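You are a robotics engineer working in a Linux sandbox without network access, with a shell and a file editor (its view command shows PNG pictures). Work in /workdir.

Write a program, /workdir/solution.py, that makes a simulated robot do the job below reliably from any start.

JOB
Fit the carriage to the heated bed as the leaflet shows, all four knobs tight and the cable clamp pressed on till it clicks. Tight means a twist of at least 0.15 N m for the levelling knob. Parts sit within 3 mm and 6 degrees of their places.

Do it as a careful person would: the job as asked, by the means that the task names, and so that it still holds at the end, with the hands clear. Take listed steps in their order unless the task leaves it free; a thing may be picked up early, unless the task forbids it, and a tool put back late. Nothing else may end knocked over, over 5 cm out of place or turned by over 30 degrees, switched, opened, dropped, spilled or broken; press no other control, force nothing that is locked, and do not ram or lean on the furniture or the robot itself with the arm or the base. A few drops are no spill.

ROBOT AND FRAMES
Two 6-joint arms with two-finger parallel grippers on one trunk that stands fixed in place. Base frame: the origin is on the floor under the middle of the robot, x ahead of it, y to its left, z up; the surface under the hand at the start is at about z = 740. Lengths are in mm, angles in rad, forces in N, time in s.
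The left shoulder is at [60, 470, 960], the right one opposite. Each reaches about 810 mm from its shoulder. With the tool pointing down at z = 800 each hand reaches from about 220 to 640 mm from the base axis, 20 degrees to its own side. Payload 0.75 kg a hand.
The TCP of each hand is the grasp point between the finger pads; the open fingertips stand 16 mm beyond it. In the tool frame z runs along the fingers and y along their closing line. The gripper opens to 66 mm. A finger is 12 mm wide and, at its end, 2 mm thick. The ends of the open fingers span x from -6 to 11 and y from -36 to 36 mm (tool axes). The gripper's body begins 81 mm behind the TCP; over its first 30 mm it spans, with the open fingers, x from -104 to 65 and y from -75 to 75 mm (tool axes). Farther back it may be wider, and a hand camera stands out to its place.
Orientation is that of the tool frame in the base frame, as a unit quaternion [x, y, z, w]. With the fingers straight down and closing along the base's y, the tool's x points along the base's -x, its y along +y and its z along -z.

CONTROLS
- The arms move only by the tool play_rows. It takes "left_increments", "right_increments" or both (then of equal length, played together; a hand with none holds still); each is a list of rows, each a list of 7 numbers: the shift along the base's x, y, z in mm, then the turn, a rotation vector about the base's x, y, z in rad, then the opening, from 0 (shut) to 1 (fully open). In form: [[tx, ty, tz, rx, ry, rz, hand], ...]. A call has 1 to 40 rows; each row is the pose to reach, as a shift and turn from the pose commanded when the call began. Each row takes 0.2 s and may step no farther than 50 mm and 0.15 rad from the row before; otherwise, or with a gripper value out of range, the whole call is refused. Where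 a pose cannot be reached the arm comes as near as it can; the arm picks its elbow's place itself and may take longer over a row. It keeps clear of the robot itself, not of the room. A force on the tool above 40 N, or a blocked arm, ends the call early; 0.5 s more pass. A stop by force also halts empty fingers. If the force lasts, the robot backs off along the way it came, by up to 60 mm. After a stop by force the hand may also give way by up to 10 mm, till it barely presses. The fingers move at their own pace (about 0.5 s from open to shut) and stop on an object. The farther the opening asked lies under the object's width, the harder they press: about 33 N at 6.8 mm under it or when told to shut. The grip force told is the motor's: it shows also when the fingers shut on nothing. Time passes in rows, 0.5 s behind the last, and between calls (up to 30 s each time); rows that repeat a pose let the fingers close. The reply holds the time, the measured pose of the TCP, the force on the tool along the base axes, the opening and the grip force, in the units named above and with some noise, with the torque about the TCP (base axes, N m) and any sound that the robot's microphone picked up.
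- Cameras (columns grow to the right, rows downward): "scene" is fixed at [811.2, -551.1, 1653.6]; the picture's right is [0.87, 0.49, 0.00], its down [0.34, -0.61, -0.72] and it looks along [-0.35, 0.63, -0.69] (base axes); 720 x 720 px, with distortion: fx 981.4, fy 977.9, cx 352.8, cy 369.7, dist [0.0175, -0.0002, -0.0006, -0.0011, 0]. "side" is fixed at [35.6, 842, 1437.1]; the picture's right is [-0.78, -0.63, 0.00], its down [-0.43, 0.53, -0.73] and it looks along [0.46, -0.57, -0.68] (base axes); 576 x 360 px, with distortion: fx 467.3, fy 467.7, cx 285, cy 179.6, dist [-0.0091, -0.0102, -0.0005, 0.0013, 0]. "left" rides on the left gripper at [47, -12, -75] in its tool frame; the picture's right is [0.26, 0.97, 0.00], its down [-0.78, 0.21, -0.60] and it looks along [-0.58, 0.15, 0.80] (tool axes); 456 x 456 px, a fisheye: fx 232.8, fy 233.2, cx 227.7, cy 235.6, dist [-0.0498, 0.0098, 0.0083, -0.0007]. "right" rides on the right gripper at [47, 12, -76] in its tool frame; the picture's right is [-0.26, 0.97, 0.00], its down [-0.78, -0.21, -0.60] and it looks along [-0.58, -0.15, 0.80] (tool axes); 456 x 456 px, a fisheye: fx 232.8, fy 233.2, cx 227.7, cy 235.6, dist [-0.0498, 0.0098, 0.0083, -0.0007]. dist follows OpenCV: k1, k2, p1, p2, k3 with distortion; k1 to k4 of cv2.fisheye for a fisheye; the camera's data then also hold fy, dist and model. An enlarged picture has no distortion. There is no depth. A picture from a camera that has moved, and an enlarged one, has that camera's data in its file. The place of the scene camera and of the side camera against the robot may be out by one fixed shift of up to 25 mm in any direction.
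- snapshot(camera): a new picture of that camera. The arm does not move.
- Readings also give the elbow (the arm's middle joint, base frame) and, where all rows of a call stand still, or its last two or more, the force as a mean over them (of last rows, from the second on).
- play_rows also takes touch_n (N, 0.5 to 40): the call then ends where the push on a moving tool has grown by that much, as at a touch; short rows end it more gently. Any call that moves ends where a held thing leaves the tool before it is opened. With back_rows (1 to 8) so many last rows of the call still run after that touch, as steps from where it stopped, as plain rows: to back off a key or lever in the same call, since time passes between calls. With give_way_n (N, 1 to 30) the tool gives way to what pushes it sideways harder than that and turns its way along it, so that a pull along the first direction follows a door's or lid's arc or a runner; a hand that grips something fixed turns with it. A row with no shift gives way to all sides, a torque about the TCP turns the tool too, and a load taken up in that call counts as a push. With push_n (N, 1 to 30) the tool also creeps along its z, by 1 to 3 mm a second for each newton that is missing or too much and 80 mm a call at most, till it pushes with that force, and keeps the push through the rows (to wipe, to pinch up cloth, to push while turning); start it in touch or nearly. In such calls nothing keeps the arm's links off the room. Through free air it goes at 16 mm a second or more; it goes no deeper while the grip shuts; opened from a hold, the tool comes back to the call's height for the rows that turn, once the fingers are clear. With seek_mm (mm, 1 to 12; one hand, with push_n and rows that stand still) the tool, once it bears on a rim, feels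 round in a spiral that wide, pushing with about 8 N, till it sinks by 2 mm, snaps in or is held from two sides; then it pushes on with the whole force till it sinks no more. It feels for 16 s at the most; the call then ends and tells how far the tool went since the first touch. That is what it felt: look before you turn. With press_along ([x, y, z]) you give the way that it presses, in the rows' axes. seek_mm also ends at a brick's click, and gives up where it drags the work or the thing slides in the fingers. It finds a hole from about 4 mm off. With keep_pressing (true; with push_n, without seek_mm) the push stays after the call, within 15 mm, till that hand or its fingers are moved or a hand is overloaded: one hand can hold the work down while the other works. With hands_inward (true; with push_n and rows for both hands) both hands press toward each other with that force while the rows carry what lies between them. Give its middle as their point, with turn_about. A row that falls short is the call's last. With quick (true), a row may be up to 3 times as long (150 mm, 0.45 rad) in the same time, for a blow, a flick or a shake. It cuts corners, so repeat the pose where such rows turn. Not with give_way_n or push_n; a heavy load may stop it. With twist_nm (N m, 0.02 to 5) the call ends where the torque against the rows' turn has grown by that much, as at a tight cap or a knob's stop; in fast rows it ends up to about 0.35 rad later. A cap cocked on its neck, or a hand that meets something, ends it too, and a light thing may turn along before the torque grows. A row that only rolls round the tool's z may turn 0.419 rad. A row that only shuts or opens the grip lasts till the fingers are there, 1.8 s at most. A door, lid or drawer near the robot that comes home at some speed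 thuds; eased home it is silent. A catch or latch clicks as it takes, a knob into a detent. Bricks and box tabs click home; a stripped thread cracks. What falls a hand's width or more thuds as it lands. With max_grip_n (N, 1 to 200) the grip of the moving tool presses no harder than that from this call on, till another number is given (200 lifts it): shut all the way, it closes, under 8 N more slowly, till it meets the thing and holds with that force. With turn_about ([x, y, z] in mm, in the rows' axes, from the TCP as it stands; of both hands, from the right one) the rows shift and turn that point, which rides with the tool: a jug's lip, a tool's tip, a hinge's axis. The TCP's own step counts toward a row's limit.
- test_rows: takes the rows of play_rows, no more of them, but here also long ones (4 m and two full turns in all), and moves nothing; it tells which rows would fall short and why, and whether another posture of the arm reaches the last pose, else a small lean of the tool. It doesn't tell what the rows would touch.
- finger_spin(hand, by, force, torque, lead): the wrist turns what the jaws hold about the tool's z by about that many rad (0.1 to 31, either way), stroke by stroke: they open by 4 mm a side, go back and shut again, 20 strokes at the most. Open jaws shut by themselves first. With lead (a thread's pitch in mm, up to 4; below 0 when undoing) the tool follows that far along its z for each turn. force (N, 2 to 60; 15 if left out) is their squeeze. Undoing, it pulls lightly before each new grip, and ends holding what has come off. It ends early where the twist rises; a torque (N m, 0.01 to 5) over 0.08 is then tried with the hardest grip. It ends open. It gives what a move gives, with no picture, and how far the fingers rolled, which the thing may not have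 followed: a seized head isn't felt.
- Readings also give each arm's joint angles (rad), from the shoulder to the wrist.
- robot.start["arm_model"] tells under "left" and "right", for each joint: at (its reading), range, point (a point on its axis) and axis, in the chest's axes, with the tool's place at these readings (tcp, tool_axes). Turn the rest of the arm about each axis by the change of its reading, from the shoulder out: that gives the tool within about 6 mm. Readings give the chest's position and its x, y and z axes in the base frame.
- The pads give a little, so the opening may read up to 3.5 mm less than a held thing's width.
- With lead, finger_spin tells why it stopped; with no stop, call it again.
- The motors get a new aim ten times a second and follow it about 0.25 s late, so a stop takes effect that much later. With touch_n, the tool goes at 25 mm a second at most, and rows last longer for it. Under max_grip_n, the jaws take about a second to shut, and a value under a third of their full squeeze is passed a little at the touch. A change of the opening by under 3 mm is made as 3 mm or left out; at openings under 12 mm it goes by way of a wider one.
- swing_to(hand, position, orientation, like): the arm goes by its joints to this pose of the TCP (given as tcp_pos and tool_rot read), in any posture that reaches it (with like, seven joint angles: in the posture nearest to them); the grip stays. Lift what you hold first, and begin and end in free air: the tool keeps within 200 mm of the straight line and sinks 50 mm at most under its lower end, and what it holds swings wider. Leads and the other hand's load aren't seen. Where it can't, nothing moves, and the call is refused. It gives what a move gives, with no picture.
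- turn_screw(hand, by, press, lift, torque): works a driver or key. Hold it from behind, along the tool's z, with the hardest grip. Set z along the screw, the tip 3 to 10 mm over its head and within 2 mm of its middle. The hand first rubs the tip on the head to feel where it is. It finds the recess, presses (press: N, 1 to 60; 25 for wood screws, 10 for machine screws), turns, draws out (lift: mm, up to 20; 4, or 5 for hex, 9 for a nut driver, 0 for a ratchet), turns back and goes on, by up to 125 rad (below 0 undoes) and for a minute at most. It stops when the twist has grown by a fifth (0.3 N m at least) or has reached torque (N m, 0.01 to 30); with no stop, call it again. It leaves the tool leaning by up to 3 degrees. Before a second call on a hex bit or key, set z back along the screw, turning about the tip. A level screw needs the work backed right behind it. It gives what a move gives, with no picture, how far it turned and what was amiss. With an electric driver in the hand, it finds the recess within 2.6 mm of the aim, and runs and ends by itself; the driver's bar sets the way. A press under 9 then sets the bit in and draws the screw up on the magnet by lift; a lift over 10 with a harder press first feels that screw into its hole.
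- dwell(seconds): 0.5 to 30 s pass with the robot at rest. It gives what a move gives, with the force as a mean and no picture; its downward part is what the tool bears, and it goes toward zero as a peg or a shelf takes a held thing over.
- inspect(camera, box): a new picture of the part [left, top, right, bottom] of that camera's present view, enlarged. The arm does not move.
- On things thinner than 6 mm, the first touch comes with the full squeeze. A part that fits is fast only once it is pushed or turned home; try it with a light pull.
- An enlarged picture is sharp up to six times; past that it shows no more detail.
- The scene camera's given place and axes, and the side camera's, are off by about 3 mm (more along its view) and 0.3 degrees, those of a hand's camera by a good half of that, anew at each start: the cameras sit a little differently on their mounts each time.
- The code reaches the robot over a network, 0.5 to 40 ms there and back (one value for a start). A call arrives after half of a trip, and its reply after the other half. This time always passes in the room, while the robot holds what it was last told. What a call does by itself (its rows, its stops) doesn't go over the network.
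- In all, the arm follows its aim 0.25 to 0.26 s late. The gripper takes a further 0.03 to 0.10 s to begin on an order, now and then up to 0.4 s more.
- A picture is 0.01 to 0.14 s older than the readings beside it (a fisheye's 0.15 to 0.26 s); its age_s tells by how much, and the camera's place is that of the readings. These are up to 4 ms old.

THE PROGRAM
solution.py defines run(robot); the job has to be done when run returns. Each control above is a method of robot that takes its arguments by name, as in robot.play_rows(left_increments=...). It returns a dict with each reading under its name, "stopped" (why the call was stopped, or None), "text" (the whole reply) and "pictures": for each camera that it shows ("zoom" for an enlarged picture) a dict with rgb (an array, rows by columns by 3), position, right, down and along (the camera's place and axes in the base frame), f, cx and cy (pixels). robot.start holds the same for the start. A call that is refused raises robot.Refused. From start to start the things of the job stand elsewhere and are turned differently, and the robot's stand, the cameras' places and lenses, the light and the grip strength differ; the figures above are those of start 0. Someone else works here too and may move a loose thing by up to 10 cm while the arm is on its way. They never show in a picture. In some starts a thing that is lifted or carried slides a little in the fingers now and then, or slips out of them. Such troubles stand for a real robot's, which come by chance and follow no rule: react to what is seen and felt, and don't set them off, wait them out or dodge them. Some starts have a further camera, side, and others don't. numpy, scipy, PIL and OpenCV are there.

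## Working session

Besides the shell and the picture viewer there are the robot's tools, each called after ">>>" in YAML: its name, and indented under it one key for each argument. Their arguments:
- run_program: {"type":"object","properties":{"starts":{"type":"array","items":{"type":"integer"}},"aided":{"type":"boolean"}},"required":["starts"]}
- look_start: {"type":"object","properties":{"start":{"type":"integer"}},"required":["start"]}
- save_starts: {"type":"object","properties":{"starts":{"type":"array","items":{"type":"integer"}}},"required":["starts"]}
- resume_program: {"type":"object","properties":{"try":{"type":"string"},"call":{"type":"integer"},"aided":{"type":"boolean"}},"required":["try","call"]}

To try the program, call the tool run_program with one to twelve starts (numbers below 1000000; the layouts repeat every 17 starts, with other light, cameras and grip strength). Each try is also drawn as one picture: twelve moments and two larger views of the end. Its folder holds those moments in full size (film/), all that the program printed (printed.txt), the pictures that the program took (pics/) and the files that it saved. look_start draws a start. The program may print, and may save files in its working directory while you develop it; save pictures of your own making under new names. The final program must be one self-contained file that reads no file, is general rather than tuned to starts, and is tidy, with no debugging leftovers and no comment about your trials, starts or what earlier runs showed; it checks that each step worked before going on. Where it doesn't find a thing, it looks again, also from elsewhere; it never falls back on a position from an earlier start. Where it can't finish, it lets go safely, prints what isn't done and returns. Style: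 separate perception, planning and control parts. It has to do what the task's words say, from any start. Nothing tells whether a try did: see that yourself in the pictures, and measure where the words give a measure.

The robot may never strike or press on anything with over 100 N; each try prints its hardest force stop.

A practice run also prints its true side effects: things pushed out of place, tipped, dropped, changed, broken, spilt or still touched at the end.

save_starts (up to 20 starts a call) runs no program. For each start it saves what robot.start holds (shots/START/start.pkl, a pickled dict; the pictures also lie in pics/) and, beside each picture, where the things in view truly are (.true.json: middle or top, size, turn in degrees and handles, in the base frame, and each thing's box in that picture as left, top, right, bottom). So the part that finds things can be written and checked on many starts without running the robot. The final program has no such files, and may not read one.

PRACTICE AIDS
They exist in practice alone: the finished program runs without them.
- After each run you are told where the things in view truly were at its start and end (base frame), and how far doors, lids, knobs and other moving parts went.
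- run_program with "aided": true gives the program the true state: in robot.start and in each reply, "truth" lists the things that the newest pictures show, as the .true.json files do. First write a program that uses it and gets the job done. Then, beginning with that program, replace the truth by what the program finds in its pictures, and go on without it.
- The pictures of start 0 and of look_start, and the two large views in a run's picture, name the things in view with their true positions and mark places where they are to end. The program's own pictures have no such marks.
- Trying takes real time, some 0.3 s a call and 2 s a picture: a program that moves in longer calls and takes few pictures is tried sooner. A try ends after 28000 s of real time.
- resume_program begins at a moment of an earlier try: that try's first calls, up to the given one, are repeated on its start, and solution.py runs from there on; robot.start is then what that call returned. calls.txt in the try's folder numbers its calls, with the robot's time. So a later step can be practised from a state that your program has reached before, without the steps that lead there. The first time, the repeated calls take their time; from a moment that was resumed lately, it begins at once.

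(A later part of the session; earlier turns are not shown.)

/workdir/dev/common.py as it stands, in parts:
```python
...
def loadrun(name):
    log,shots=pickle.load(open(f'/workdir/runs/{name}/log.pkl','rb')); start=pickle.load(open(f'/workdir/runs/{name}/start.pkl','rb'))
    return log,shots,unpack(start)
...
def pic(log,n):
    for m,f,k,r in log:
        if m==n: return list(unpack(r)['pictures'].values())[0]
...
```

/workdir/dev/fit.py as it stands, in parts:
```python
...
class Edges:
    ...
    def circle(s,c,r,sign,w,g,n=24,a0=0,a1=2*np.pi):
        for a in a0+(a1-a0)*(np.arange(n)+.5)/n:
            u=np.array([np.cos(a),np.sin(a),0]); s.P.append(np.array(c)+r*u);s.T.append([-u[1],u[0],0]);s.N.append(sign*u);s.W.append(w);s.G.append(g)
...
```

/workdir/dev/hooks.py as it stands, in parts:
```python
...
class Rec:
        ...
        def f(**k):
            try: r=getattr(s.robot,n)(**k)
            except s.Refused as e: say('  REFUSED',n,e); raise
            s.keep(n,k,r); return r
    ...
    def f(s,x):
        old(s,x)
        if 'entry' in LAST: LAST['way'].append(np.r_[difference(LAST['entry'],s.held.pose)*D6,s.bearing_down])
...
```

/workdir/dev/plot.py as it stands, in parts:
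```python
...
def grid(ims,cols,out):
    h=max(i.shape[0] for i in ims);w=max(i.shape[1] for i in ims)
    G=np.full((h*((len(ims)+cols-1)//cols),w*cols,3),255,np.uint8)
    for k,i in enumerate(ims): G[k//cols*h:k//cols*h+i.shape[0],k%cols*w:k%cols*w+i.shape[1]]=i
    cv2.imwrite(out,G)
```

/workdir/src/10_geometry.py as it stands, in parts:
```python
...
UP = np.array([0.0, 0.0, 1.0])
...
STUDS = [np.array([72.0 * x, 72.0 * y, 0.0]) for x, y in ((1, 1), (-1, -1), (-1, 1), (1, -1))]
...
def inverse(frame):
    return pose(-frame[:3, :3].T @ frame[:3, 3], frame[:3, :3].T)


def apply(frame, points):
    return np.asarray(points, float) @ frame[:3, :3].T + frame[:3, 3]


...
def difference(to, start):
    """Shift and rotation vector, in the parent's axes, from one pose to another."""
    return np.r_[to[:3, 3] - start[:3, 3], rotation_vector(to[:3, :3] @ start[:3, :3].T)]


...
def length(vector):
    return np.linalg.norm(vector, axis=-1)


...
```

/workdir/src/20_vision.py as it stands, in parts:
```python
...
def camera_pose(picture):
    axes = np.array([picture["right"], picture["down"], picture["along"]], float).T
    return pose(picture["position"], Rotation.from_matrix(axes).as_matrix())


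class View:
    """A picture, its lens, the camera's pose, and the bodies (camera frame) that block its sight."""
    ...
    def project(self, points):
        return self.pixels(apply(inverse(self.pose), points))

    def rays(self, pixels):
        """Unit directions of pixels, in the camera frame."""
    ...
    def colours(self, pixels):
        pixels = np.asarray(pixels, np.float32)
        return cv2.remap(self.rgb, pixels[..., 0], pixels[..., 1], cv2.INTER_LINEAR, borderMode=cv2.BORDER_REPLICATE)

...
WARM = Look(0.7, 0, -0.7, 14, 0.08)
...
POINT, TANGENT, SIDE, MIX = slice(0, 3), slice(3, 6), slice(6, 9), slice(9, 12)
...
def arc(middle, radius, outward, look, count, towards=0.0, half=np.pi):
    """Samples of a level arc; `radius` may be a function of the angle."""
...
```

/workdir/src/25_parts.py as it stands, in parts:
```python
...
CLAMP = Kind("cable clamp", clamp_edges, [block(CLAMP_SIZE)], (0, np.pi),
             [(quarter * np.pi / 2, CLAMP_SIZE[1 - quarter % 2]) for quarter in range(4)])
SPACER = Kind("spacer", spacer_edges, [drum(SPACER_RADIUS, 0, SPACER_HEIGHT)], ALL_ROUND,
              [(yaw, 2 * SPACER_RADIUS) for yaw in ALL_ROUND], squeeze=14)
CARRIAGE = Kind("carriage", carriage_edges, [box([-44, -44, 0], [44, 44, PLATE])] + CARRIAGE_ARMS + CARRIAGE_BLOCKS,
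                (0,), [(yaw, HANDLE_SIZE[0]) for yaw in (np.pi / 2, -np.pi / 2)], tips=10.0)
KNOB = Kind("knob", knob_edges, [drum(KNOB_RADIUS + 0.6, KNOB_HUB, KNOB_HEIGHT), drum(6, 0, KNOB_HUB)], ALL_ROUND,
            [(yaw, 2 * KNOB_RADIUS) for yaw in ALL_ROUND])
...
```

View /workdir/v/a.png

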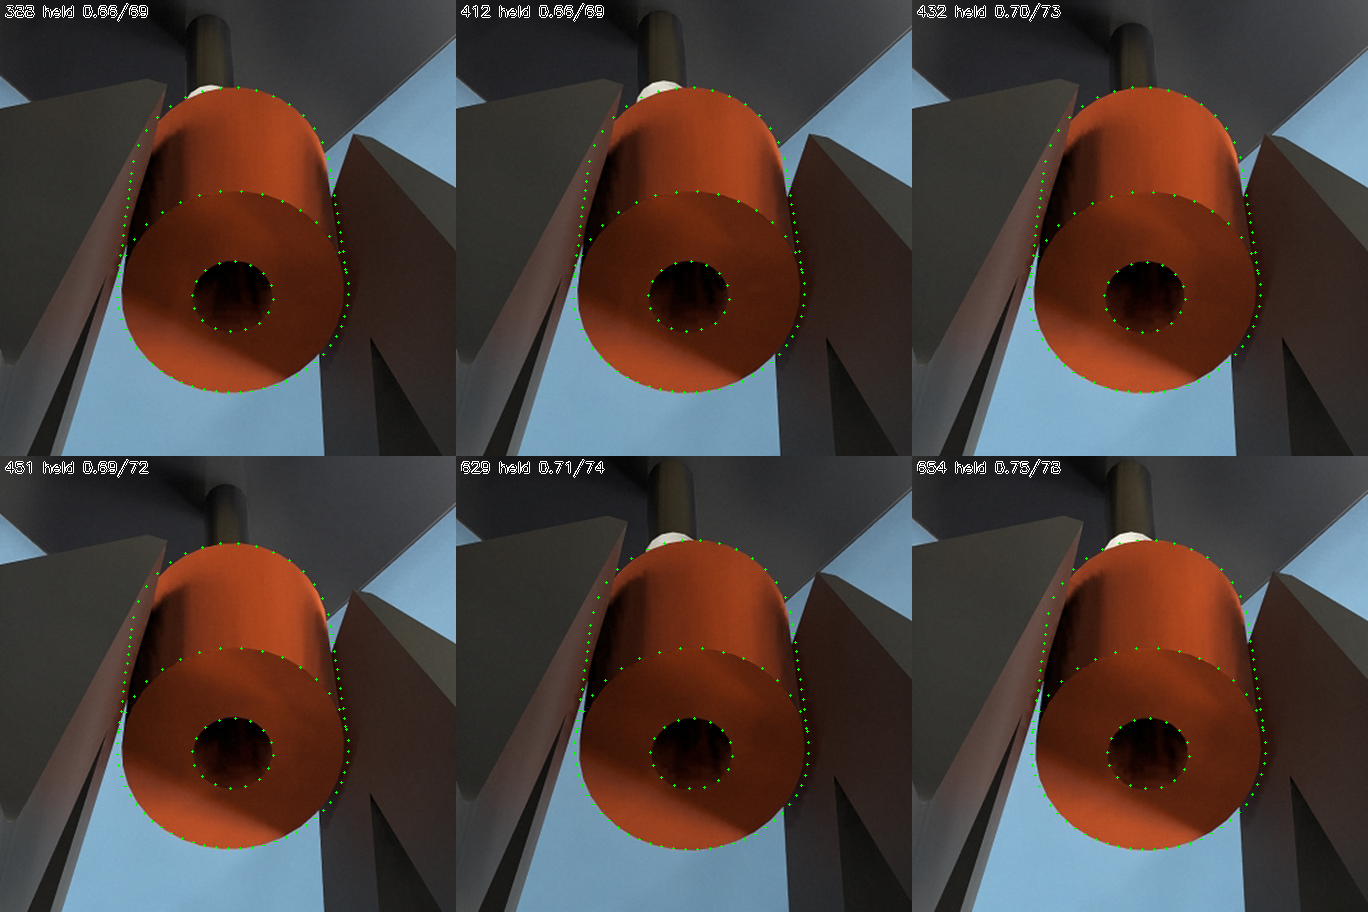

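```bash
cd /workdir && for r in 026_start29 026_start18; do grep -A3 "see_seated" runs/$r/trace.txt | grep -E "standing" | cut -c1-130; done; sed -n '/^\[195 /,/^\[251 /p' runs/026_start29/trace.txt | cut -c1-130; sed -n '/^\[1746 /,$p' runs/026_start29/trace.txt | cut -c1-140
```

```text
[111 163]  standing cable clamp 1.00/108 [488.37 300.99 745.98] [-0.26 0.09 1.86] T(490,308,751 y-88 t0)
[113 163]  standing cable clamp 1.00/108 [488.27 300.77 745.95] [-0.53 -0.32 1.79] T(490,308,751 y-88 t0)
[332 351]  standing spacer 0.91/95 [488.33 227.32 745.2 ] [-0.1 0.19 1.9 ] T(491,234,752 y-111 t0)
[583 571]  standing spacer 0.07/7 [335.68 366.03 746.23] [-1.69 1.16 1.87] T(304,435,749 y89 t0)
[810 774]  standing spacer 0.08/8 [334.93 365.99 746.58] [-1.37 1.94 1.56] T(305,436,749 y-153 t0)
[1027 964]  standing spacer 0.08/8 [334.71 365.88 744.81] [-1.53 1.07 0.53] T(349,347,752 y84 t180)
[1124 1066]  standing spacer 0.12/13 [335.11 368.09 745.56] [-1.23 3.52 1.12] T(340,347,752 y-124 t0)
[1339 1242]  standing spacer 0.87/90 [338.39 365.51 745.72] [-0.06 0.16 1.1 ] T(339,372,752 y-35 t0)
[1402 1308]  standing spacer 0.90/94 [479.01 371.56 746.24] [-1.1 -0.11 1.54] T(480,379,752 y-114 t0)
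[1667 1548]  standing spacer 1.00/104 [393.01 157.85 741.92] [-1.09 -2.25 1.92] T(397,164,749 y-155 t0)
[1751 1622]  standing spacer 0.88/91 [345.24 218.56 744.94] [-0.35 -0.19 0.5 ] T(347,224,752 y75 t0)
[1891 1757]  standing carriage 0.89/156 [412.3 293.53 763.94] [-0.38 -0.86 1.77] T(413,300,773 y-86 t0)
[170 263]  standing cable clamp 1.00/108 [586.92 297.91 747.93] [-0.65 0.13 2.42] T(581,286,751 y-94 t0)
[172 263]  standing cable clamp 1.00/108 [586.88 297.9 747.94] [-0.76 0.09 2.43] T(581,286,751 y-94 t0)
[233 356]  standing spacer 0.00/0 [592.86 225.59 745.39] [0. 0. 0.] T(459,60,749 y-161 t0)
[300 426]  standing spacer 0.83/86 [589.99 223.24 746.66] [0.29 0.17 1.81] T(582,212,752 y-116 t0)
[591 705]  standing spacer 0.00/0 [455.26 376.41 743.04] [0. 0. 0.] T(471,421,747 y92 t90)
[912 1020]  standing spacer 0.00/0 [455.21 376.39 743.48] [0. 0. 0.] T(471,421,747 y92 t90)
[1002 1154]  standing spacer 0.00/0 [455.61 376.31 743.04] [0. 0. 0.] T(471,421,747 y92 t90)
[1127 1327]  standing spacer 0.00/0 [455.25 376.98 743.77] [0. 0. 0.] T(471,421,747 y92 t90)
[1432 1623]  standing spacer 0.00/0 [456.01 377.04 742.9 ] [0. 0. 0.] T(471,421,747 y92 t90)
[195 248]  thread 42 end [-0.42 0.26 -1.33 -0.93 -0.66 0.21 4.38]
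[197 248]  held 0.73/76 [ 0. 0.01 0.02 0. -0.03 -0. ]
[197 248]  bed True 0.86/406 [ 0.03 0.15 -0.01 -0.03 0.05 0.05]
[201 251]  held 0.73/76 [-0.02 -0.01 -0.01 -0.02 0.07 0. ]
[201 251]  bed True 0.87/469 [ 0. -0.17 -0.04 0.01 -0.01 -0.01]
[208 259]  settle 7 [ 0.36 -0.21 1.62]
[210 259]  held 0.73/76 [ 0. -0. -0. 0. -0. 0.]
[210 259]  bed True 0.88/418 [-0.01 0.21 0.1 -0.01 0.01 0.02]
[225 270]  thread 15 end [ 0.88 -0.43 4.34 -0.7 -1.59 -0.01 -0.7 ] at entry [ 0.75 -0.44 -0.01 0.3 ]
[227 270]  held 0.75/78 [-0.52 0.45 1.57 -0.14 -0.82 -0.01]
[227 270]  bed True 0.86/407 [-0.08 -0.1 -0.14 0.05 0. -0. ]
[231 273]  held 0.75/78 [-0.02 0.02 0.11 -0.05 -0.15 -0. ]
[231 273]  bed True 0.86/462 [-0.23 0.22 -0.04 0.01 -0.06 -0.03]
[238 282]  settle 7 [ 0.25 -0.48 1.91]
[240 282]  held 0.76/79 [ 0.01 -0.01 -0.04 0.02 0.05 -0. ]
[240 282]  bed True 0.88/396 [-0.06 0.07 0.34 -0.07 0.05 0.02]
[251 290]  thread 11 end [-1.65 0.34 -4.02 -0.52 -0.3 0.45 4.44]
[1746 1618]  lower 14 end [-0.66 -0.24 2.13 -0.96 -1.4 0.4 4.96]
[1746 1618] release left
[1749 1622] see_seated
[1750 1622]  bed True 0.93/647 [ 0.32 -1.38 0.2 -0.01 -0.03 0.58]
[1751 1622]  standing spacer 0.88/91 [345.24 218.56 744.94] [-0.35 -0.19 0.5 ] T(347,224,752 y75 t0)
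[1751 1622]===== carry_out 5 carriage T(426,302,758 y-86 t0)
[1751 1622] pick left [436.72 532.95 742.85]
[1755 1637]  standing carriage 0.99/191 [437.64 532.28 743.2 ] [ 0.92 -0.67 0.34] T(436,539,752 y-99 t0)
[1764 1648]   settle 7 [-0.7 -0.21 -0.07]
[1765 1649]  gripped left 11.4 tilt 0.00 open 20 yaw 2.98
[1768 1651]  held 1.00/143 [ 1.31 1. 0.67 0.3 -0.27 -0.13]
[1768 1651] land
[1773 1670]  held 1.00/143 [ 0.09 -0.11 -0.18 0.12 -0.32 -0.01]
[1773 1670]  bed True 0.89/126 [ 0.01 -0.96 -0.26 0.16 -0.2 0.07]
[1777 1674]  settle 4 [ 0.86 -0.03 1.87]
[1779 1674]  held 1.00/143 [-0.01 0.02 0.09 -0.09 0.1 0. ]
[1779 1674]  bed True 0.82/136 [ 0.21 0.12 -0.04 -0.22 -0.03 -0.01]
[1798 1688]  thread 19 end [-0.95 0.25 -2.03 -0.79 -0.98 -0.03 5.31]
[1800 1688]  held 1.00/143 [ 0.07 -0.07 0.03 -0.7 -0.21 -0.05]
[1800 1688]  bed True 0.88/163 [ 0.49 0.01 0.15 0.25 -0.04 -0.04]
[1804 1691]  held 1.00/143 [ 0.11 -0.1 -0.11 0.09 -0.43 -0. ]
[1804 1691]  bed True 0.92/131 [-0.54 -0.31 0.05 0.02 0.02 0.07]
[1812 1700]  settle 8 [-0.47 0.22 -1.06]
[1814 1700]  held 1.00/143 [-0.02 -0.04 0.02 0.01 0.04 0.04]
[1814 1700]  bed True 0.85/136 [-1.74 1.18 -2.05 0.02 0.5 -0.05]
[1841 1720]  thread 27 end [-0.81 0.17 -1.21 -0.43 -0.91 -0.06 5.29]
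[1843 1720]  held 1.00/142 [ 0.11 0.02 0.08 -0.66 -0.29 0.12]
[1843 1720]  bed True 0.84/163 [ 1.96 -1.02 2.15 -0.05 -0.62 -0.03]
[1847 1723]  held 1.00/143 [ 0.07 -0.01 -0.13 0.41 -0.32 -0.1 ]
[1847 1723]  bed True 0.89/127 [-0.48 0.22 -0.29 -0.24 0.11 -0.01]
[1853 1730]  settle 6 [ 0.65 -0.19 1.41]
[1855 1730]  held 1.00/143 [-0.02 -0.06 0.1 0.03 0.12 0.04]
[1855 1730]  bed True 0.85/134 [-0.02 0.19 0.19 -0.03 -0.01 -0.01]
[1877 1746]  thread 22 end [ 1.02 -0.2 5.01 -0.72 -1.69 -0.17 -0.65] at entry [ 0.48 -0.78 -0.01 -0.74]
[1879 1746]  held 0.99/142 [ 0.04 0.17 0.11 -0.26 -0.07 -0.26]
[1879 1746]  bed True 0.90/167 [-0.07 -0.57 -0.44 0.23 0. 0.12]
[1886 1753]  lower 7 end [-0.27 -1.57 -0.74 -0.23 -1.88 -0.02 7.06]
[1886 1753] release left
[1889 1757] see_seated
[1890 1757]  bed True 0.92/242 [ 0.43 -0.08 0.32 -0.3 0.33 0.09]
[1891 1757]  standing carriage 0.89/156 [412.3 293.53 763.94] [-0.38 -0.86 1.77] T(413,300,773 y-86 t0)
[1891 1757]===== carry_out 6 knob T(426,302,758 y-86 t0)
```

```bash
cd /workdir && cat > dev/t35.py <<'E'
exec(open('/workdir/dev/common.py').read())
log,shots,start=loadrun('026_start29')
beds={s['views'][0][0]:s for s in shots if s['tag']=='bed'}
ims=[]
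for z,k in ((332,0),(1339,1),(1402,2)):
    s=[s for s in shots if s['tag']=='standing' and s['views'][0][0]==z][0]; call,P,B=s['views'][0]; p=pic(log,call); v=View(p,P,B); im=p['rgb'][...,::-1].copy()
    F=beds[z-1]['fit'][0]; print(im.shape,apply(inverse(F),P[:3,3])-STUDS[k])
    c=v.project(apply(F,STUDS[k]+18*UP)).astype(int); h=int(v.focal[0]*16/length(P[:3,3]-apply(F,STUDS[k]+18*UP))); S=640/(2*h)
    im=cv2.warpAffine(im,np.array([[S,0,-S*(c[0]-h)+.5*S-.5],[0,S,-S*(c[1]-h)+.5*S-.5]]),(640,640),flags=cv2.INTER_CUBIC)
    for r,hh,n in ((1.5,36,16),(2.5,35,20),(2.8,21,16),(8,21,48),(8,3,48)):
        for u in v.project(apply(F,arc(STUDS[k]+hh*UP,r,1,WARM,n)[:,POINT])): cv2.circle(im,tuple(((u-c+h+.5)*S).astype(int).tolist()),1,(0,255,0),-1)
    ims.append(im)
grid(ims,3,'v/a.png')
E
python3 dev/t35.py
```

```text
(456, 456, 3) [-22.94 -36.82 154.8 ]
(456, 456, 3) [ 49.15  29.76 146.92]
(456, 456, 3) [ 43.74 -23.27 148.64]
```

View /workdir/v/a.png

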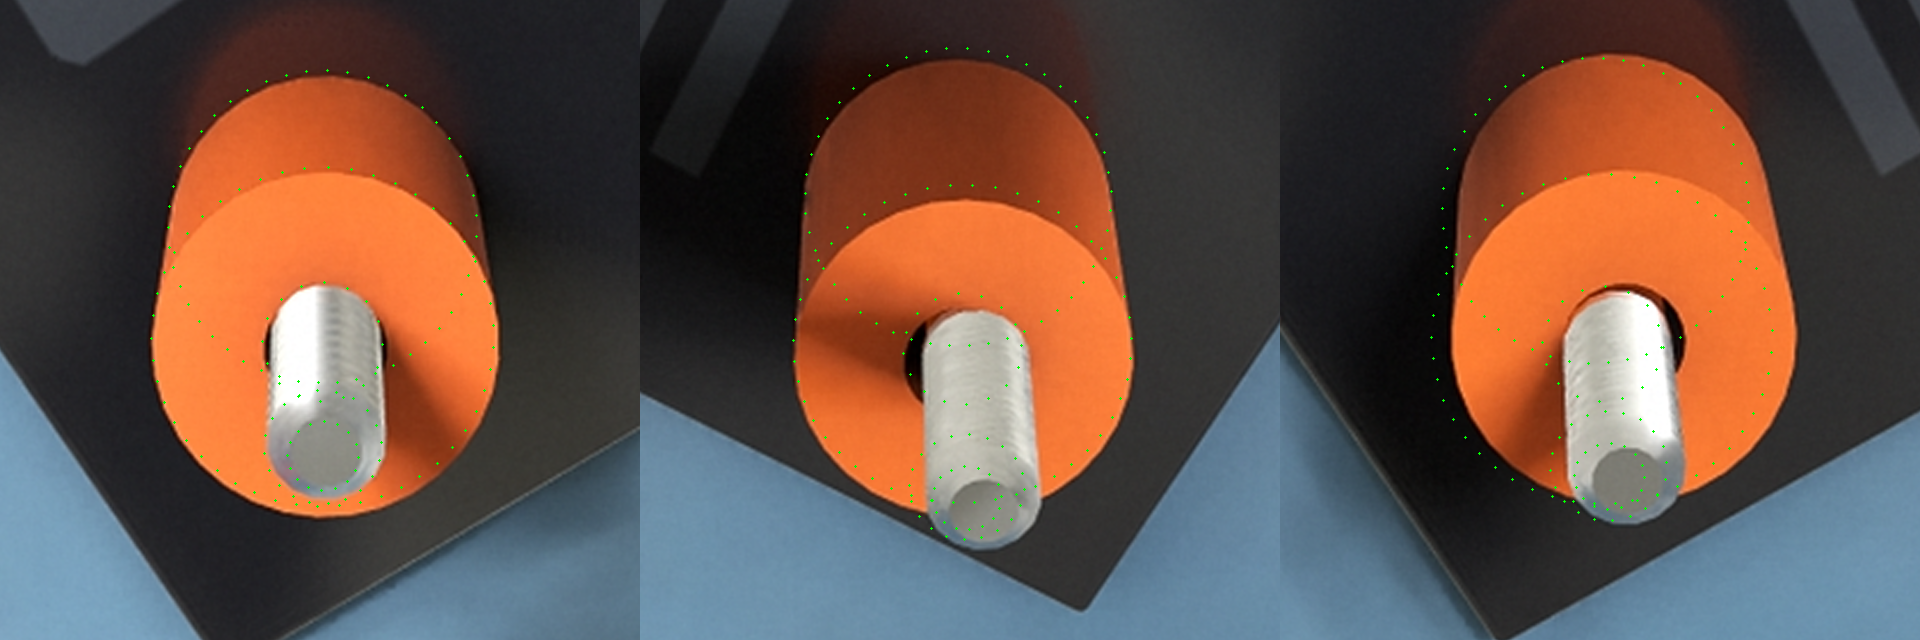

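```bash
cd /workdir && cat > dev/t36.py <<'E'
exec(open('/workdir/dev/common.py').read())
for run in ('026_start29','026_start18'):
    log,shots,start=loadrun(run); L={n:(f,k,r) for n,f,k,r in log}
    cnt=0
    for s in shots:
        if s['tag'] in('standing','held') and s['fit'][1]>0.85 and cnt<14 and s['n']>46:
            call,P,B=s['views'][0]
            if L[call-1][0]!='snapshot' or L[call-1][1]['camera']!='left': continue
            z=pic(log,call); f=pic(log,call-1); kind={k.name:k for k in (CLAMP,SPACER,KNOB,CARRIAGE)}[s['kind']]
            # fisheye pose from the zoom's
            Pf=P@inverse(camera_pose(z))@camera_pose(f)
            vz=View(z,P); vf=View(f,Pf)
            # direct picture comparison: resample the fisheye into the zoom
            g=np.dstack(np.meshgrid(np.arange(456),np.arange(456))).astype(float)
            W=vf.colours(vf.project(apply(P,vz.rays(g)*100))).mean(-1); Z=cv2.GaussianBlur(vz.rgb.mean(-1),(0,0),vz.focal[0]/vf.focal[0]*0.8)
            M=np.eye(2,3,dtype=np.float32); cc,M=cv2.findTransformECC(Z,W,M,cv2.MOTION_AFFINE,(3,100,1e-6),None,1)
            print(run[-2:],call,s['kind'][:5],'cc %.3f'%cc,'scale',(np.diag(M[:,:2])-1)*100,'shift mrad',(M@[228,228,1]-228)/vz.focal[0]*1e3,'dpos',difference(camera_pose(z),camera_pose(f))[:3],'age',f.get('age_s'),z.get('age_s')); cnt+=1
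E
python3 dev/t36.py
```

```text
29 49 cable cc 0.969 scale [-0.32 -1.58] shift mrad [0.19 0.36] dpos [0. 0. 0.] age 0.237 0.22
29 59 cable cc 0.992 scale [0.05 0.73] shift mrad [-0.33 -0.25] dpos [0. 0. 0.] age 0.215 0.211
29 62 cable cc 0.990 scale [-0.06 -0.65] shift mrad [-0.21 -1.62] dpos [0. 0. 0.] age 0.226 0.232
29 74 cable cc 0.973 scale [0.24 0.43] shift mrad [-1.04 -0.03] dpos [ 0.   0.  -0.1] age 0.21 0.207
29 103 cable cc 0.984 scale [0.23 0.15] shift mrad [-0.86 -0.46] dpos [ 0.   0.  -0.1] age 0.221 0.228
29 111 cable cc 0.992 scale [-0.16  0.43] shift mrad [-0.96 -1.63] dpos [0.1 0.1 0. ] age 0.227 0.231
29 113 cable cc 0.991 scale [-0.32  0.09] shift mrad [1.5  1.82] dpos [0. 0. 0.] age 0.234 0.224
29 131 space cc 0.984 scale [-0.1  -0.85] shift mrad [-0.53  1.49] dpos [ 0.  -0.1  0. ] age 0.229 0.233
29 332 space cc 0.993 scale [-0.4  -0.62] shift mrad [-1.4   0.71] dpos [0.  0.  0.1] age 0.206 0.229
29 335 space cc 0.983 scale [-0.06 -1.27] shift mrad [-0.97  0.67] dpos [0. 0. 0.] age 0.215 0.208
29 588 space cc 0.978 scale [ 0.07 -1.17] shift mrad [-0.69  1.8 ] dpos [0. 0. 0.] age 0.224 0.208
29 815 space cc 0.989 scale [-0.02 -2.24] shift mrad [-0.94  1.46] dpos [0. 0. 0.] age 0.222 0.215
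29 818 space cc 0.985 scale [-0.   -1.03] shift mrad [-0.7   1.76] dpos [0. 0. 0.] age 0.235 0.228
29 1021 space cc 0.990 scale [-1.  -0.7] shift mrad [1.94 4.48] dpos [-0.1  0.   0. ] age 0.23 0.208
18 119 cable cc 0.943 scale [0.31 0.73] shift mrad [1.61 0.85] dpos [ 0.  -0.1  0. ] age 0.168 0.171
18 132 cable cc 0.993 scale [0.7  1.65] shift mrad [-0.81  0.68] dpos [0. 0. 0.] age 0.186 0.159
18 135 cable cc 0.991 scale [0.91 1.5 ] shift mrad [-0.33  1.07] dpos [0. 0. 0.] age 0.175 0.182
18 146 cable cc 0.985 scale [0.31 0.44] shift mrad [-0.63 -0.92] dpos [0. 0. 0.] age 0.181 0.187
18 159 cable cc 0.990 scale [0.22 0.17] shift mrad [-0.46 -1.1 ] dpos [0. 0. 0.] age 0.174 0.181
18 170 cable cc 0.991 scale [0.35 0.19] shift mrad [-0.66 -1.97] dpos [0.1 0.  0.1] age 0.172 0.172
18 172 cable cc 0.990 scale [ 0.28 -0.03] shift mrad [-0.92 -0.79] dpos [0.  0.  0.1] age 0.185 0.185
18 192 space cc 0.971 scale [ 0.25 -0.32] shift mrad [-1.79  1.1 ] dpos [0. 0. 0.] age 0.177 0.17
18 238 knob cc 0.977 scale [-0.06  0.43] shift mrad [-0.83 -1.49] dpos [0. 0. 0.] age 0.184 0.177
18 303 space cc 0.987 scale [ 0.44 -1.45] shift mrad [-0.41  1.48] dpos [0. 0. 0.] age 0.166 0.183
18 596 space cc 0.983 scale [ 1.27 -0.49] shift mrad [-0.85  1.51] dpos [0. 0. 0.] age 0.175 0.168
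18 917 space cc 0.982 scale [ 0.6  -0.79] shift mrad [-0.2   1.81] dpos [0. 0. 0.] age 0.187 0.17
18 1007 space cc 0.971 scale [11.09 -1.65] shift mrad [-3.88  2.29] dpos [0. 0. 0.] age 0.168 0.171
18 1132 space cc 0.975 scale [ 0.72 -0.88] shift mrad [1.2  0.28] dpos [0. 0. 0.] age 0.174 0.177
```

```bash
cd /workdir && cat > dev/t37.py <<'E'
exec(open('/workdir/dev/common.py').read())
for run in sys.argv[1:]:
    log,shots,start=loadrun(run)
    for i,s in enumerate(shots):
        if s['tag']=='way' and s['name']=='thread' and len(s['way']):
            h=shots[i+1]; b=shots[i+2] if i+2<len(shots) else h
            if h['tag']!='held' or b['tag']!='bed' or h['kind']=='cable clamp': continue
            H=h['fit'][0]; F=b['fit'][0]; cam=apply(inverse(F),h['views'][0][1][:3,3]); x=apply(inverse(F),H[:3,3])
            k=np.argmin(length(np.array(STUDS)[:,:2]-x[:2])); c=STUDS[k]*(h['kind']!='carriage')
            u=np.r_[(x-cam)[:2],0]; u/=length(u); v=np.cross(UP,u); d=x-c-36*UP
            if d[2]<1.6: print(run[-2:],s['n'],h['kind'][:3],k,'away %.2f side %.2f z %.2f'%(d@u,d@v,d[2]),'F %.1f'%s['way'][-1,6],'lean',(np.array([u,v])@(F[:3,:3].T@H[:3,2])*57).round(1),'%.2f'%h['fit'][1])
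E
python3 dev/t37.py 026_start29 026_start18
```

```text
29 195 spa 0 away 0.88 side -0.29 z 1.43 F 4.4 lean [ 1.  -0.5] 0.73
29 225 spa 0 away -1.89 side 0.46 z -1.03 F -0.7 lean [ 0.9 -0. ] 0.75
29 310 spa 0 away -1.93 side 0.16 z -1.36 F 0.0 lean [ 1.3 -0.2] 0.75
29 386 spa 1 away -0.20 side 2.12 z -0.04 F 5.5 lean [-1.9 -0.7] 0.66
29 410 spa 1 away 0.20 side 2.25 z 0.00 F 5.5 lean [-2. -1.] 0.66
29 556 spa 1 away -0.22 side 2.62 z 0.02 F 4.1 lean [-2.2 -0.8] 0.65
29 627 spa 1 away 0.04 side 2.02 z -0.03 F 5.2 lean [-1.9 -0.8] 0.71
29 652 spa 1 away 0.24 side 1.82 z -0.25 F 4.1 lean [-1.5 -0.7] 0.75
29 674 spa 1 away -0.45 side 1.52 z 0.98 F 4.3 lean [-1.6 -0.7] 0.74
29 716 spa 1 away 0.10 side 2.07 z 1.32 F 4.2 lean [-1.7 -0.4] 0.75
29 741 spa 1 away -0.52 side 1.88 z 1.18 F 4.8 lean [-1.8 -0.2] 0.74
29 865 spa 1 away -0.06 side 2.07 z 0.01 F 5.2 lean [-1.9 -0.7] 0.74
29 899 spa 1 away 0.09 side 1.62 z -0.34 F 6.2 lean [-1.4 -0.5] 0.76
29 929 spa 1 away 0.26 side 1.62 z -0.52 F 6.4 lean [-1.7 -0.6] 0.76
29 1008 spa 1 away -1.22 side 1.17 z 0.22 F 4.1 lean [-1.6 -1.3] 0.78
29 1106 spa 1 away -0.68 side 1.93 z -0.39 F 5.0 lean [-2.2 -0.7] 0.64
29 1162 spa 1 away 0.08 side 2.23 z -0.48 F 5.5 lean [-1.6 -1.5] 0.71
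29 1195 spa 1 away 0.36 side 2.33 z -0.21 F 5.3 lean [-2.  -0.8] 0.68
29 1237 spa 1 away 0.66 side 1.82 z -0.92 F 5.4 lean [-1.9 -1.3] 0.71
29 1319 spa 1 away -0.57 side 1.53 z -0.32 F 4.4 lean [-2.4 -1.1] 0.67
29 1383 spa 2 away -1.09 side 1.03 z -3.91 F 3.3 lean [-0.9 -1.3] 0.74
29 1454 spa 3 away 1.18 side 1.57 z 0.59 F 4.0 lean [-0.3  1.7] 0.78
29 1479 spa 3 away 0.34 side 1.32 z 0.60 F 4.3 lean [0.1 1.6] 0.78
29 1509 spa 3 away 0.75 side 1.28 z 0.65 F 5.4 lean [-0.4  1.5] 0.78
29 1536 spa 3 away 0.60 side 1.46 z 0.54 F 4.6 lean [-0.1  1.7] 0.78
29 1570 spa 3 away 0.69 side 1.36 z 0.54 F 4.1 lean [-0.4  1.8] 0.77
29 1598 spa 3 away 0.66 side 1.23 z 0.66 F 4.8 lean [-0.1  1.4] 0.78
29 1634 spa 3 away 0.82 side 0.94 z 0.64 F 5.5 lean [-0.4  1.5] 0.77
29 1703 spa 3 away 1.51 side 1.63 z 0.25 F 4.7 lean [-0.   1.6] 0.77
29 1730 spa 3 away -0.30 side -0.87 z -2.89 F 0.1 lean [-0.1  1.6] 0.78
29 1877 car 3 away 0.36 side 0.19 z -2.45 F -0.7 lean [-1.6  0.7] 0.99
18 278 spa 0 away -2.04 side -0.00 z -3.58 F 1.6 lean [ 0.  -0.1] 0.68
18 340 spa 1 away -0.41 side -1.39 z -0.30 F 4.5 lean [-1. -1.] 0.60
18 375 spa 1 away -0.93 side -1.63 z 0.22 F 5.2 lean [-1.  -0.4] 0.52
18 419 spa 1 away -0.53 side -1.32 z -0.09 F 5.2 lean [-1.5 -0.8] 0.58
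18 472 spa 1 away -0.60 side -1.53 z -0.07 F 5.0 lean [-1.1 -0.3] 0.59
18 506 spa 1 away 2.56 side -1.76 z -6.08 F 5.1 lean [-22.3  -1. ] 0.57
18 558 spa 1 away 1.64 side -0.57 z -8.65 F 2.5 lean [-1.4 -1. ] 0.63
18 632 spa 1 away -0.01 side -1.48 z -0.16 F 4.3 lean [-1.4 -1.4] 0.67
18 662 spa 1 away -0.48 side -1.48 z -0.02 F 4.9 lean [-1.5 -1.4] 0.60
18 688 spa 1 away -0.25 side -1.65 z 0.14 F 4.3 lean [-1.2 -0.7] 0.60
18 729 spa 1 away -0.85 side -1.58 z 0.23 F 4.3 lean [-1.2 -0.2] 0.59
18 755 spa 1 away -0.35 side -1.23 z 0.16 F 4.6 lean [-1.3 -0.6] 0.61
18 790 spa 1 away -0.90 side -1.64 z 0.13 F 4.3 lean [-1.2 -0.3] 0.62
18 839 spa 1 away -0.19 side -1.51 z 0.24 F 4.4 lean [-1.2 -0.8] 0.60
18 873 spa 1 away 0.35 side -2.50 z 0.28 F 4.6 lean [-1.6 -0.2] 0.62
18 959 spa 1 away -0.48 side -1.69 z -0.44 F 4.4 lean [-1.  -1.5] 0.59
18 1043 spa 1 away -0.10 side -1.78 z -0.45 F 4.5 lean [-1.4 -0.9] 0.56
18 1185 spa 1 away -0.75 side -1.67 z 0.11 F 5.0 lean [-1.  -0.4] 0.53
18 1212 spa 1 away -1.00 side -0.61 z 0.01 F 5.3 lean [-1.3 -0. ] 0.56
18 1251 spa 1 away -0.19 side -1.58 z -0.11 F 5.0 lean [-1.  -0.4] 0.56
18 1296 spa 1 away -0.44 side -1.50 z 0.04 F 4.6 lean [-1.6 -0. ] 0.53
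18 1330 spa 1 away 0.15 side -1.98 z -0.04 F 4.6 lean [-1.2 -0.2] 0.55
18 1365 spa 1 away -0.44 side -1.74 z 0.07 F 5.1 lean [-1.1 -0.2] 0.50
18 1392 spa 1 away -0.45 side -1.68 z -0.00 F 5.1 lean [-1.1 -0.3] 0.53
18 1480 spa 1 away -0.07 side -0.96 z -0.42 F 4.1 lean [-1.6 -1.2] 0.57
18 1515 spa 1 away -0.32 side -1.97 z -0.27 F 4.4 lean [-1.  -0.6] 0.59
18 1548 spa 1 away -0.58 side -1.77 z -0.20 F 4.9 lean [-1.  -0.4] 0.56
18 1576 spa 1 away -0.37 side -1.49 z -0.32 F 4.1 lean [-1.2 -0.6] 0.59
18 1622 spa 1 away -0.20 side -0.91 z -0.07 F 4.2 lean [-1.4 -0.5] 0.57
18 1653 spa 1 away -0.50 side -1.51 z -0.13 F 4.7 lean [-1.2 -0.2] 0.54
18 1681 spa 1 away -0.68 side -1.33 z -0.09 F 4.1 lean [-1.2 -0.3] 0.54
18 1710 spa 1 away -0.43 side -1.76 z -0.21 F 4.1 lean [-0.9 -0.3] 0.54
```

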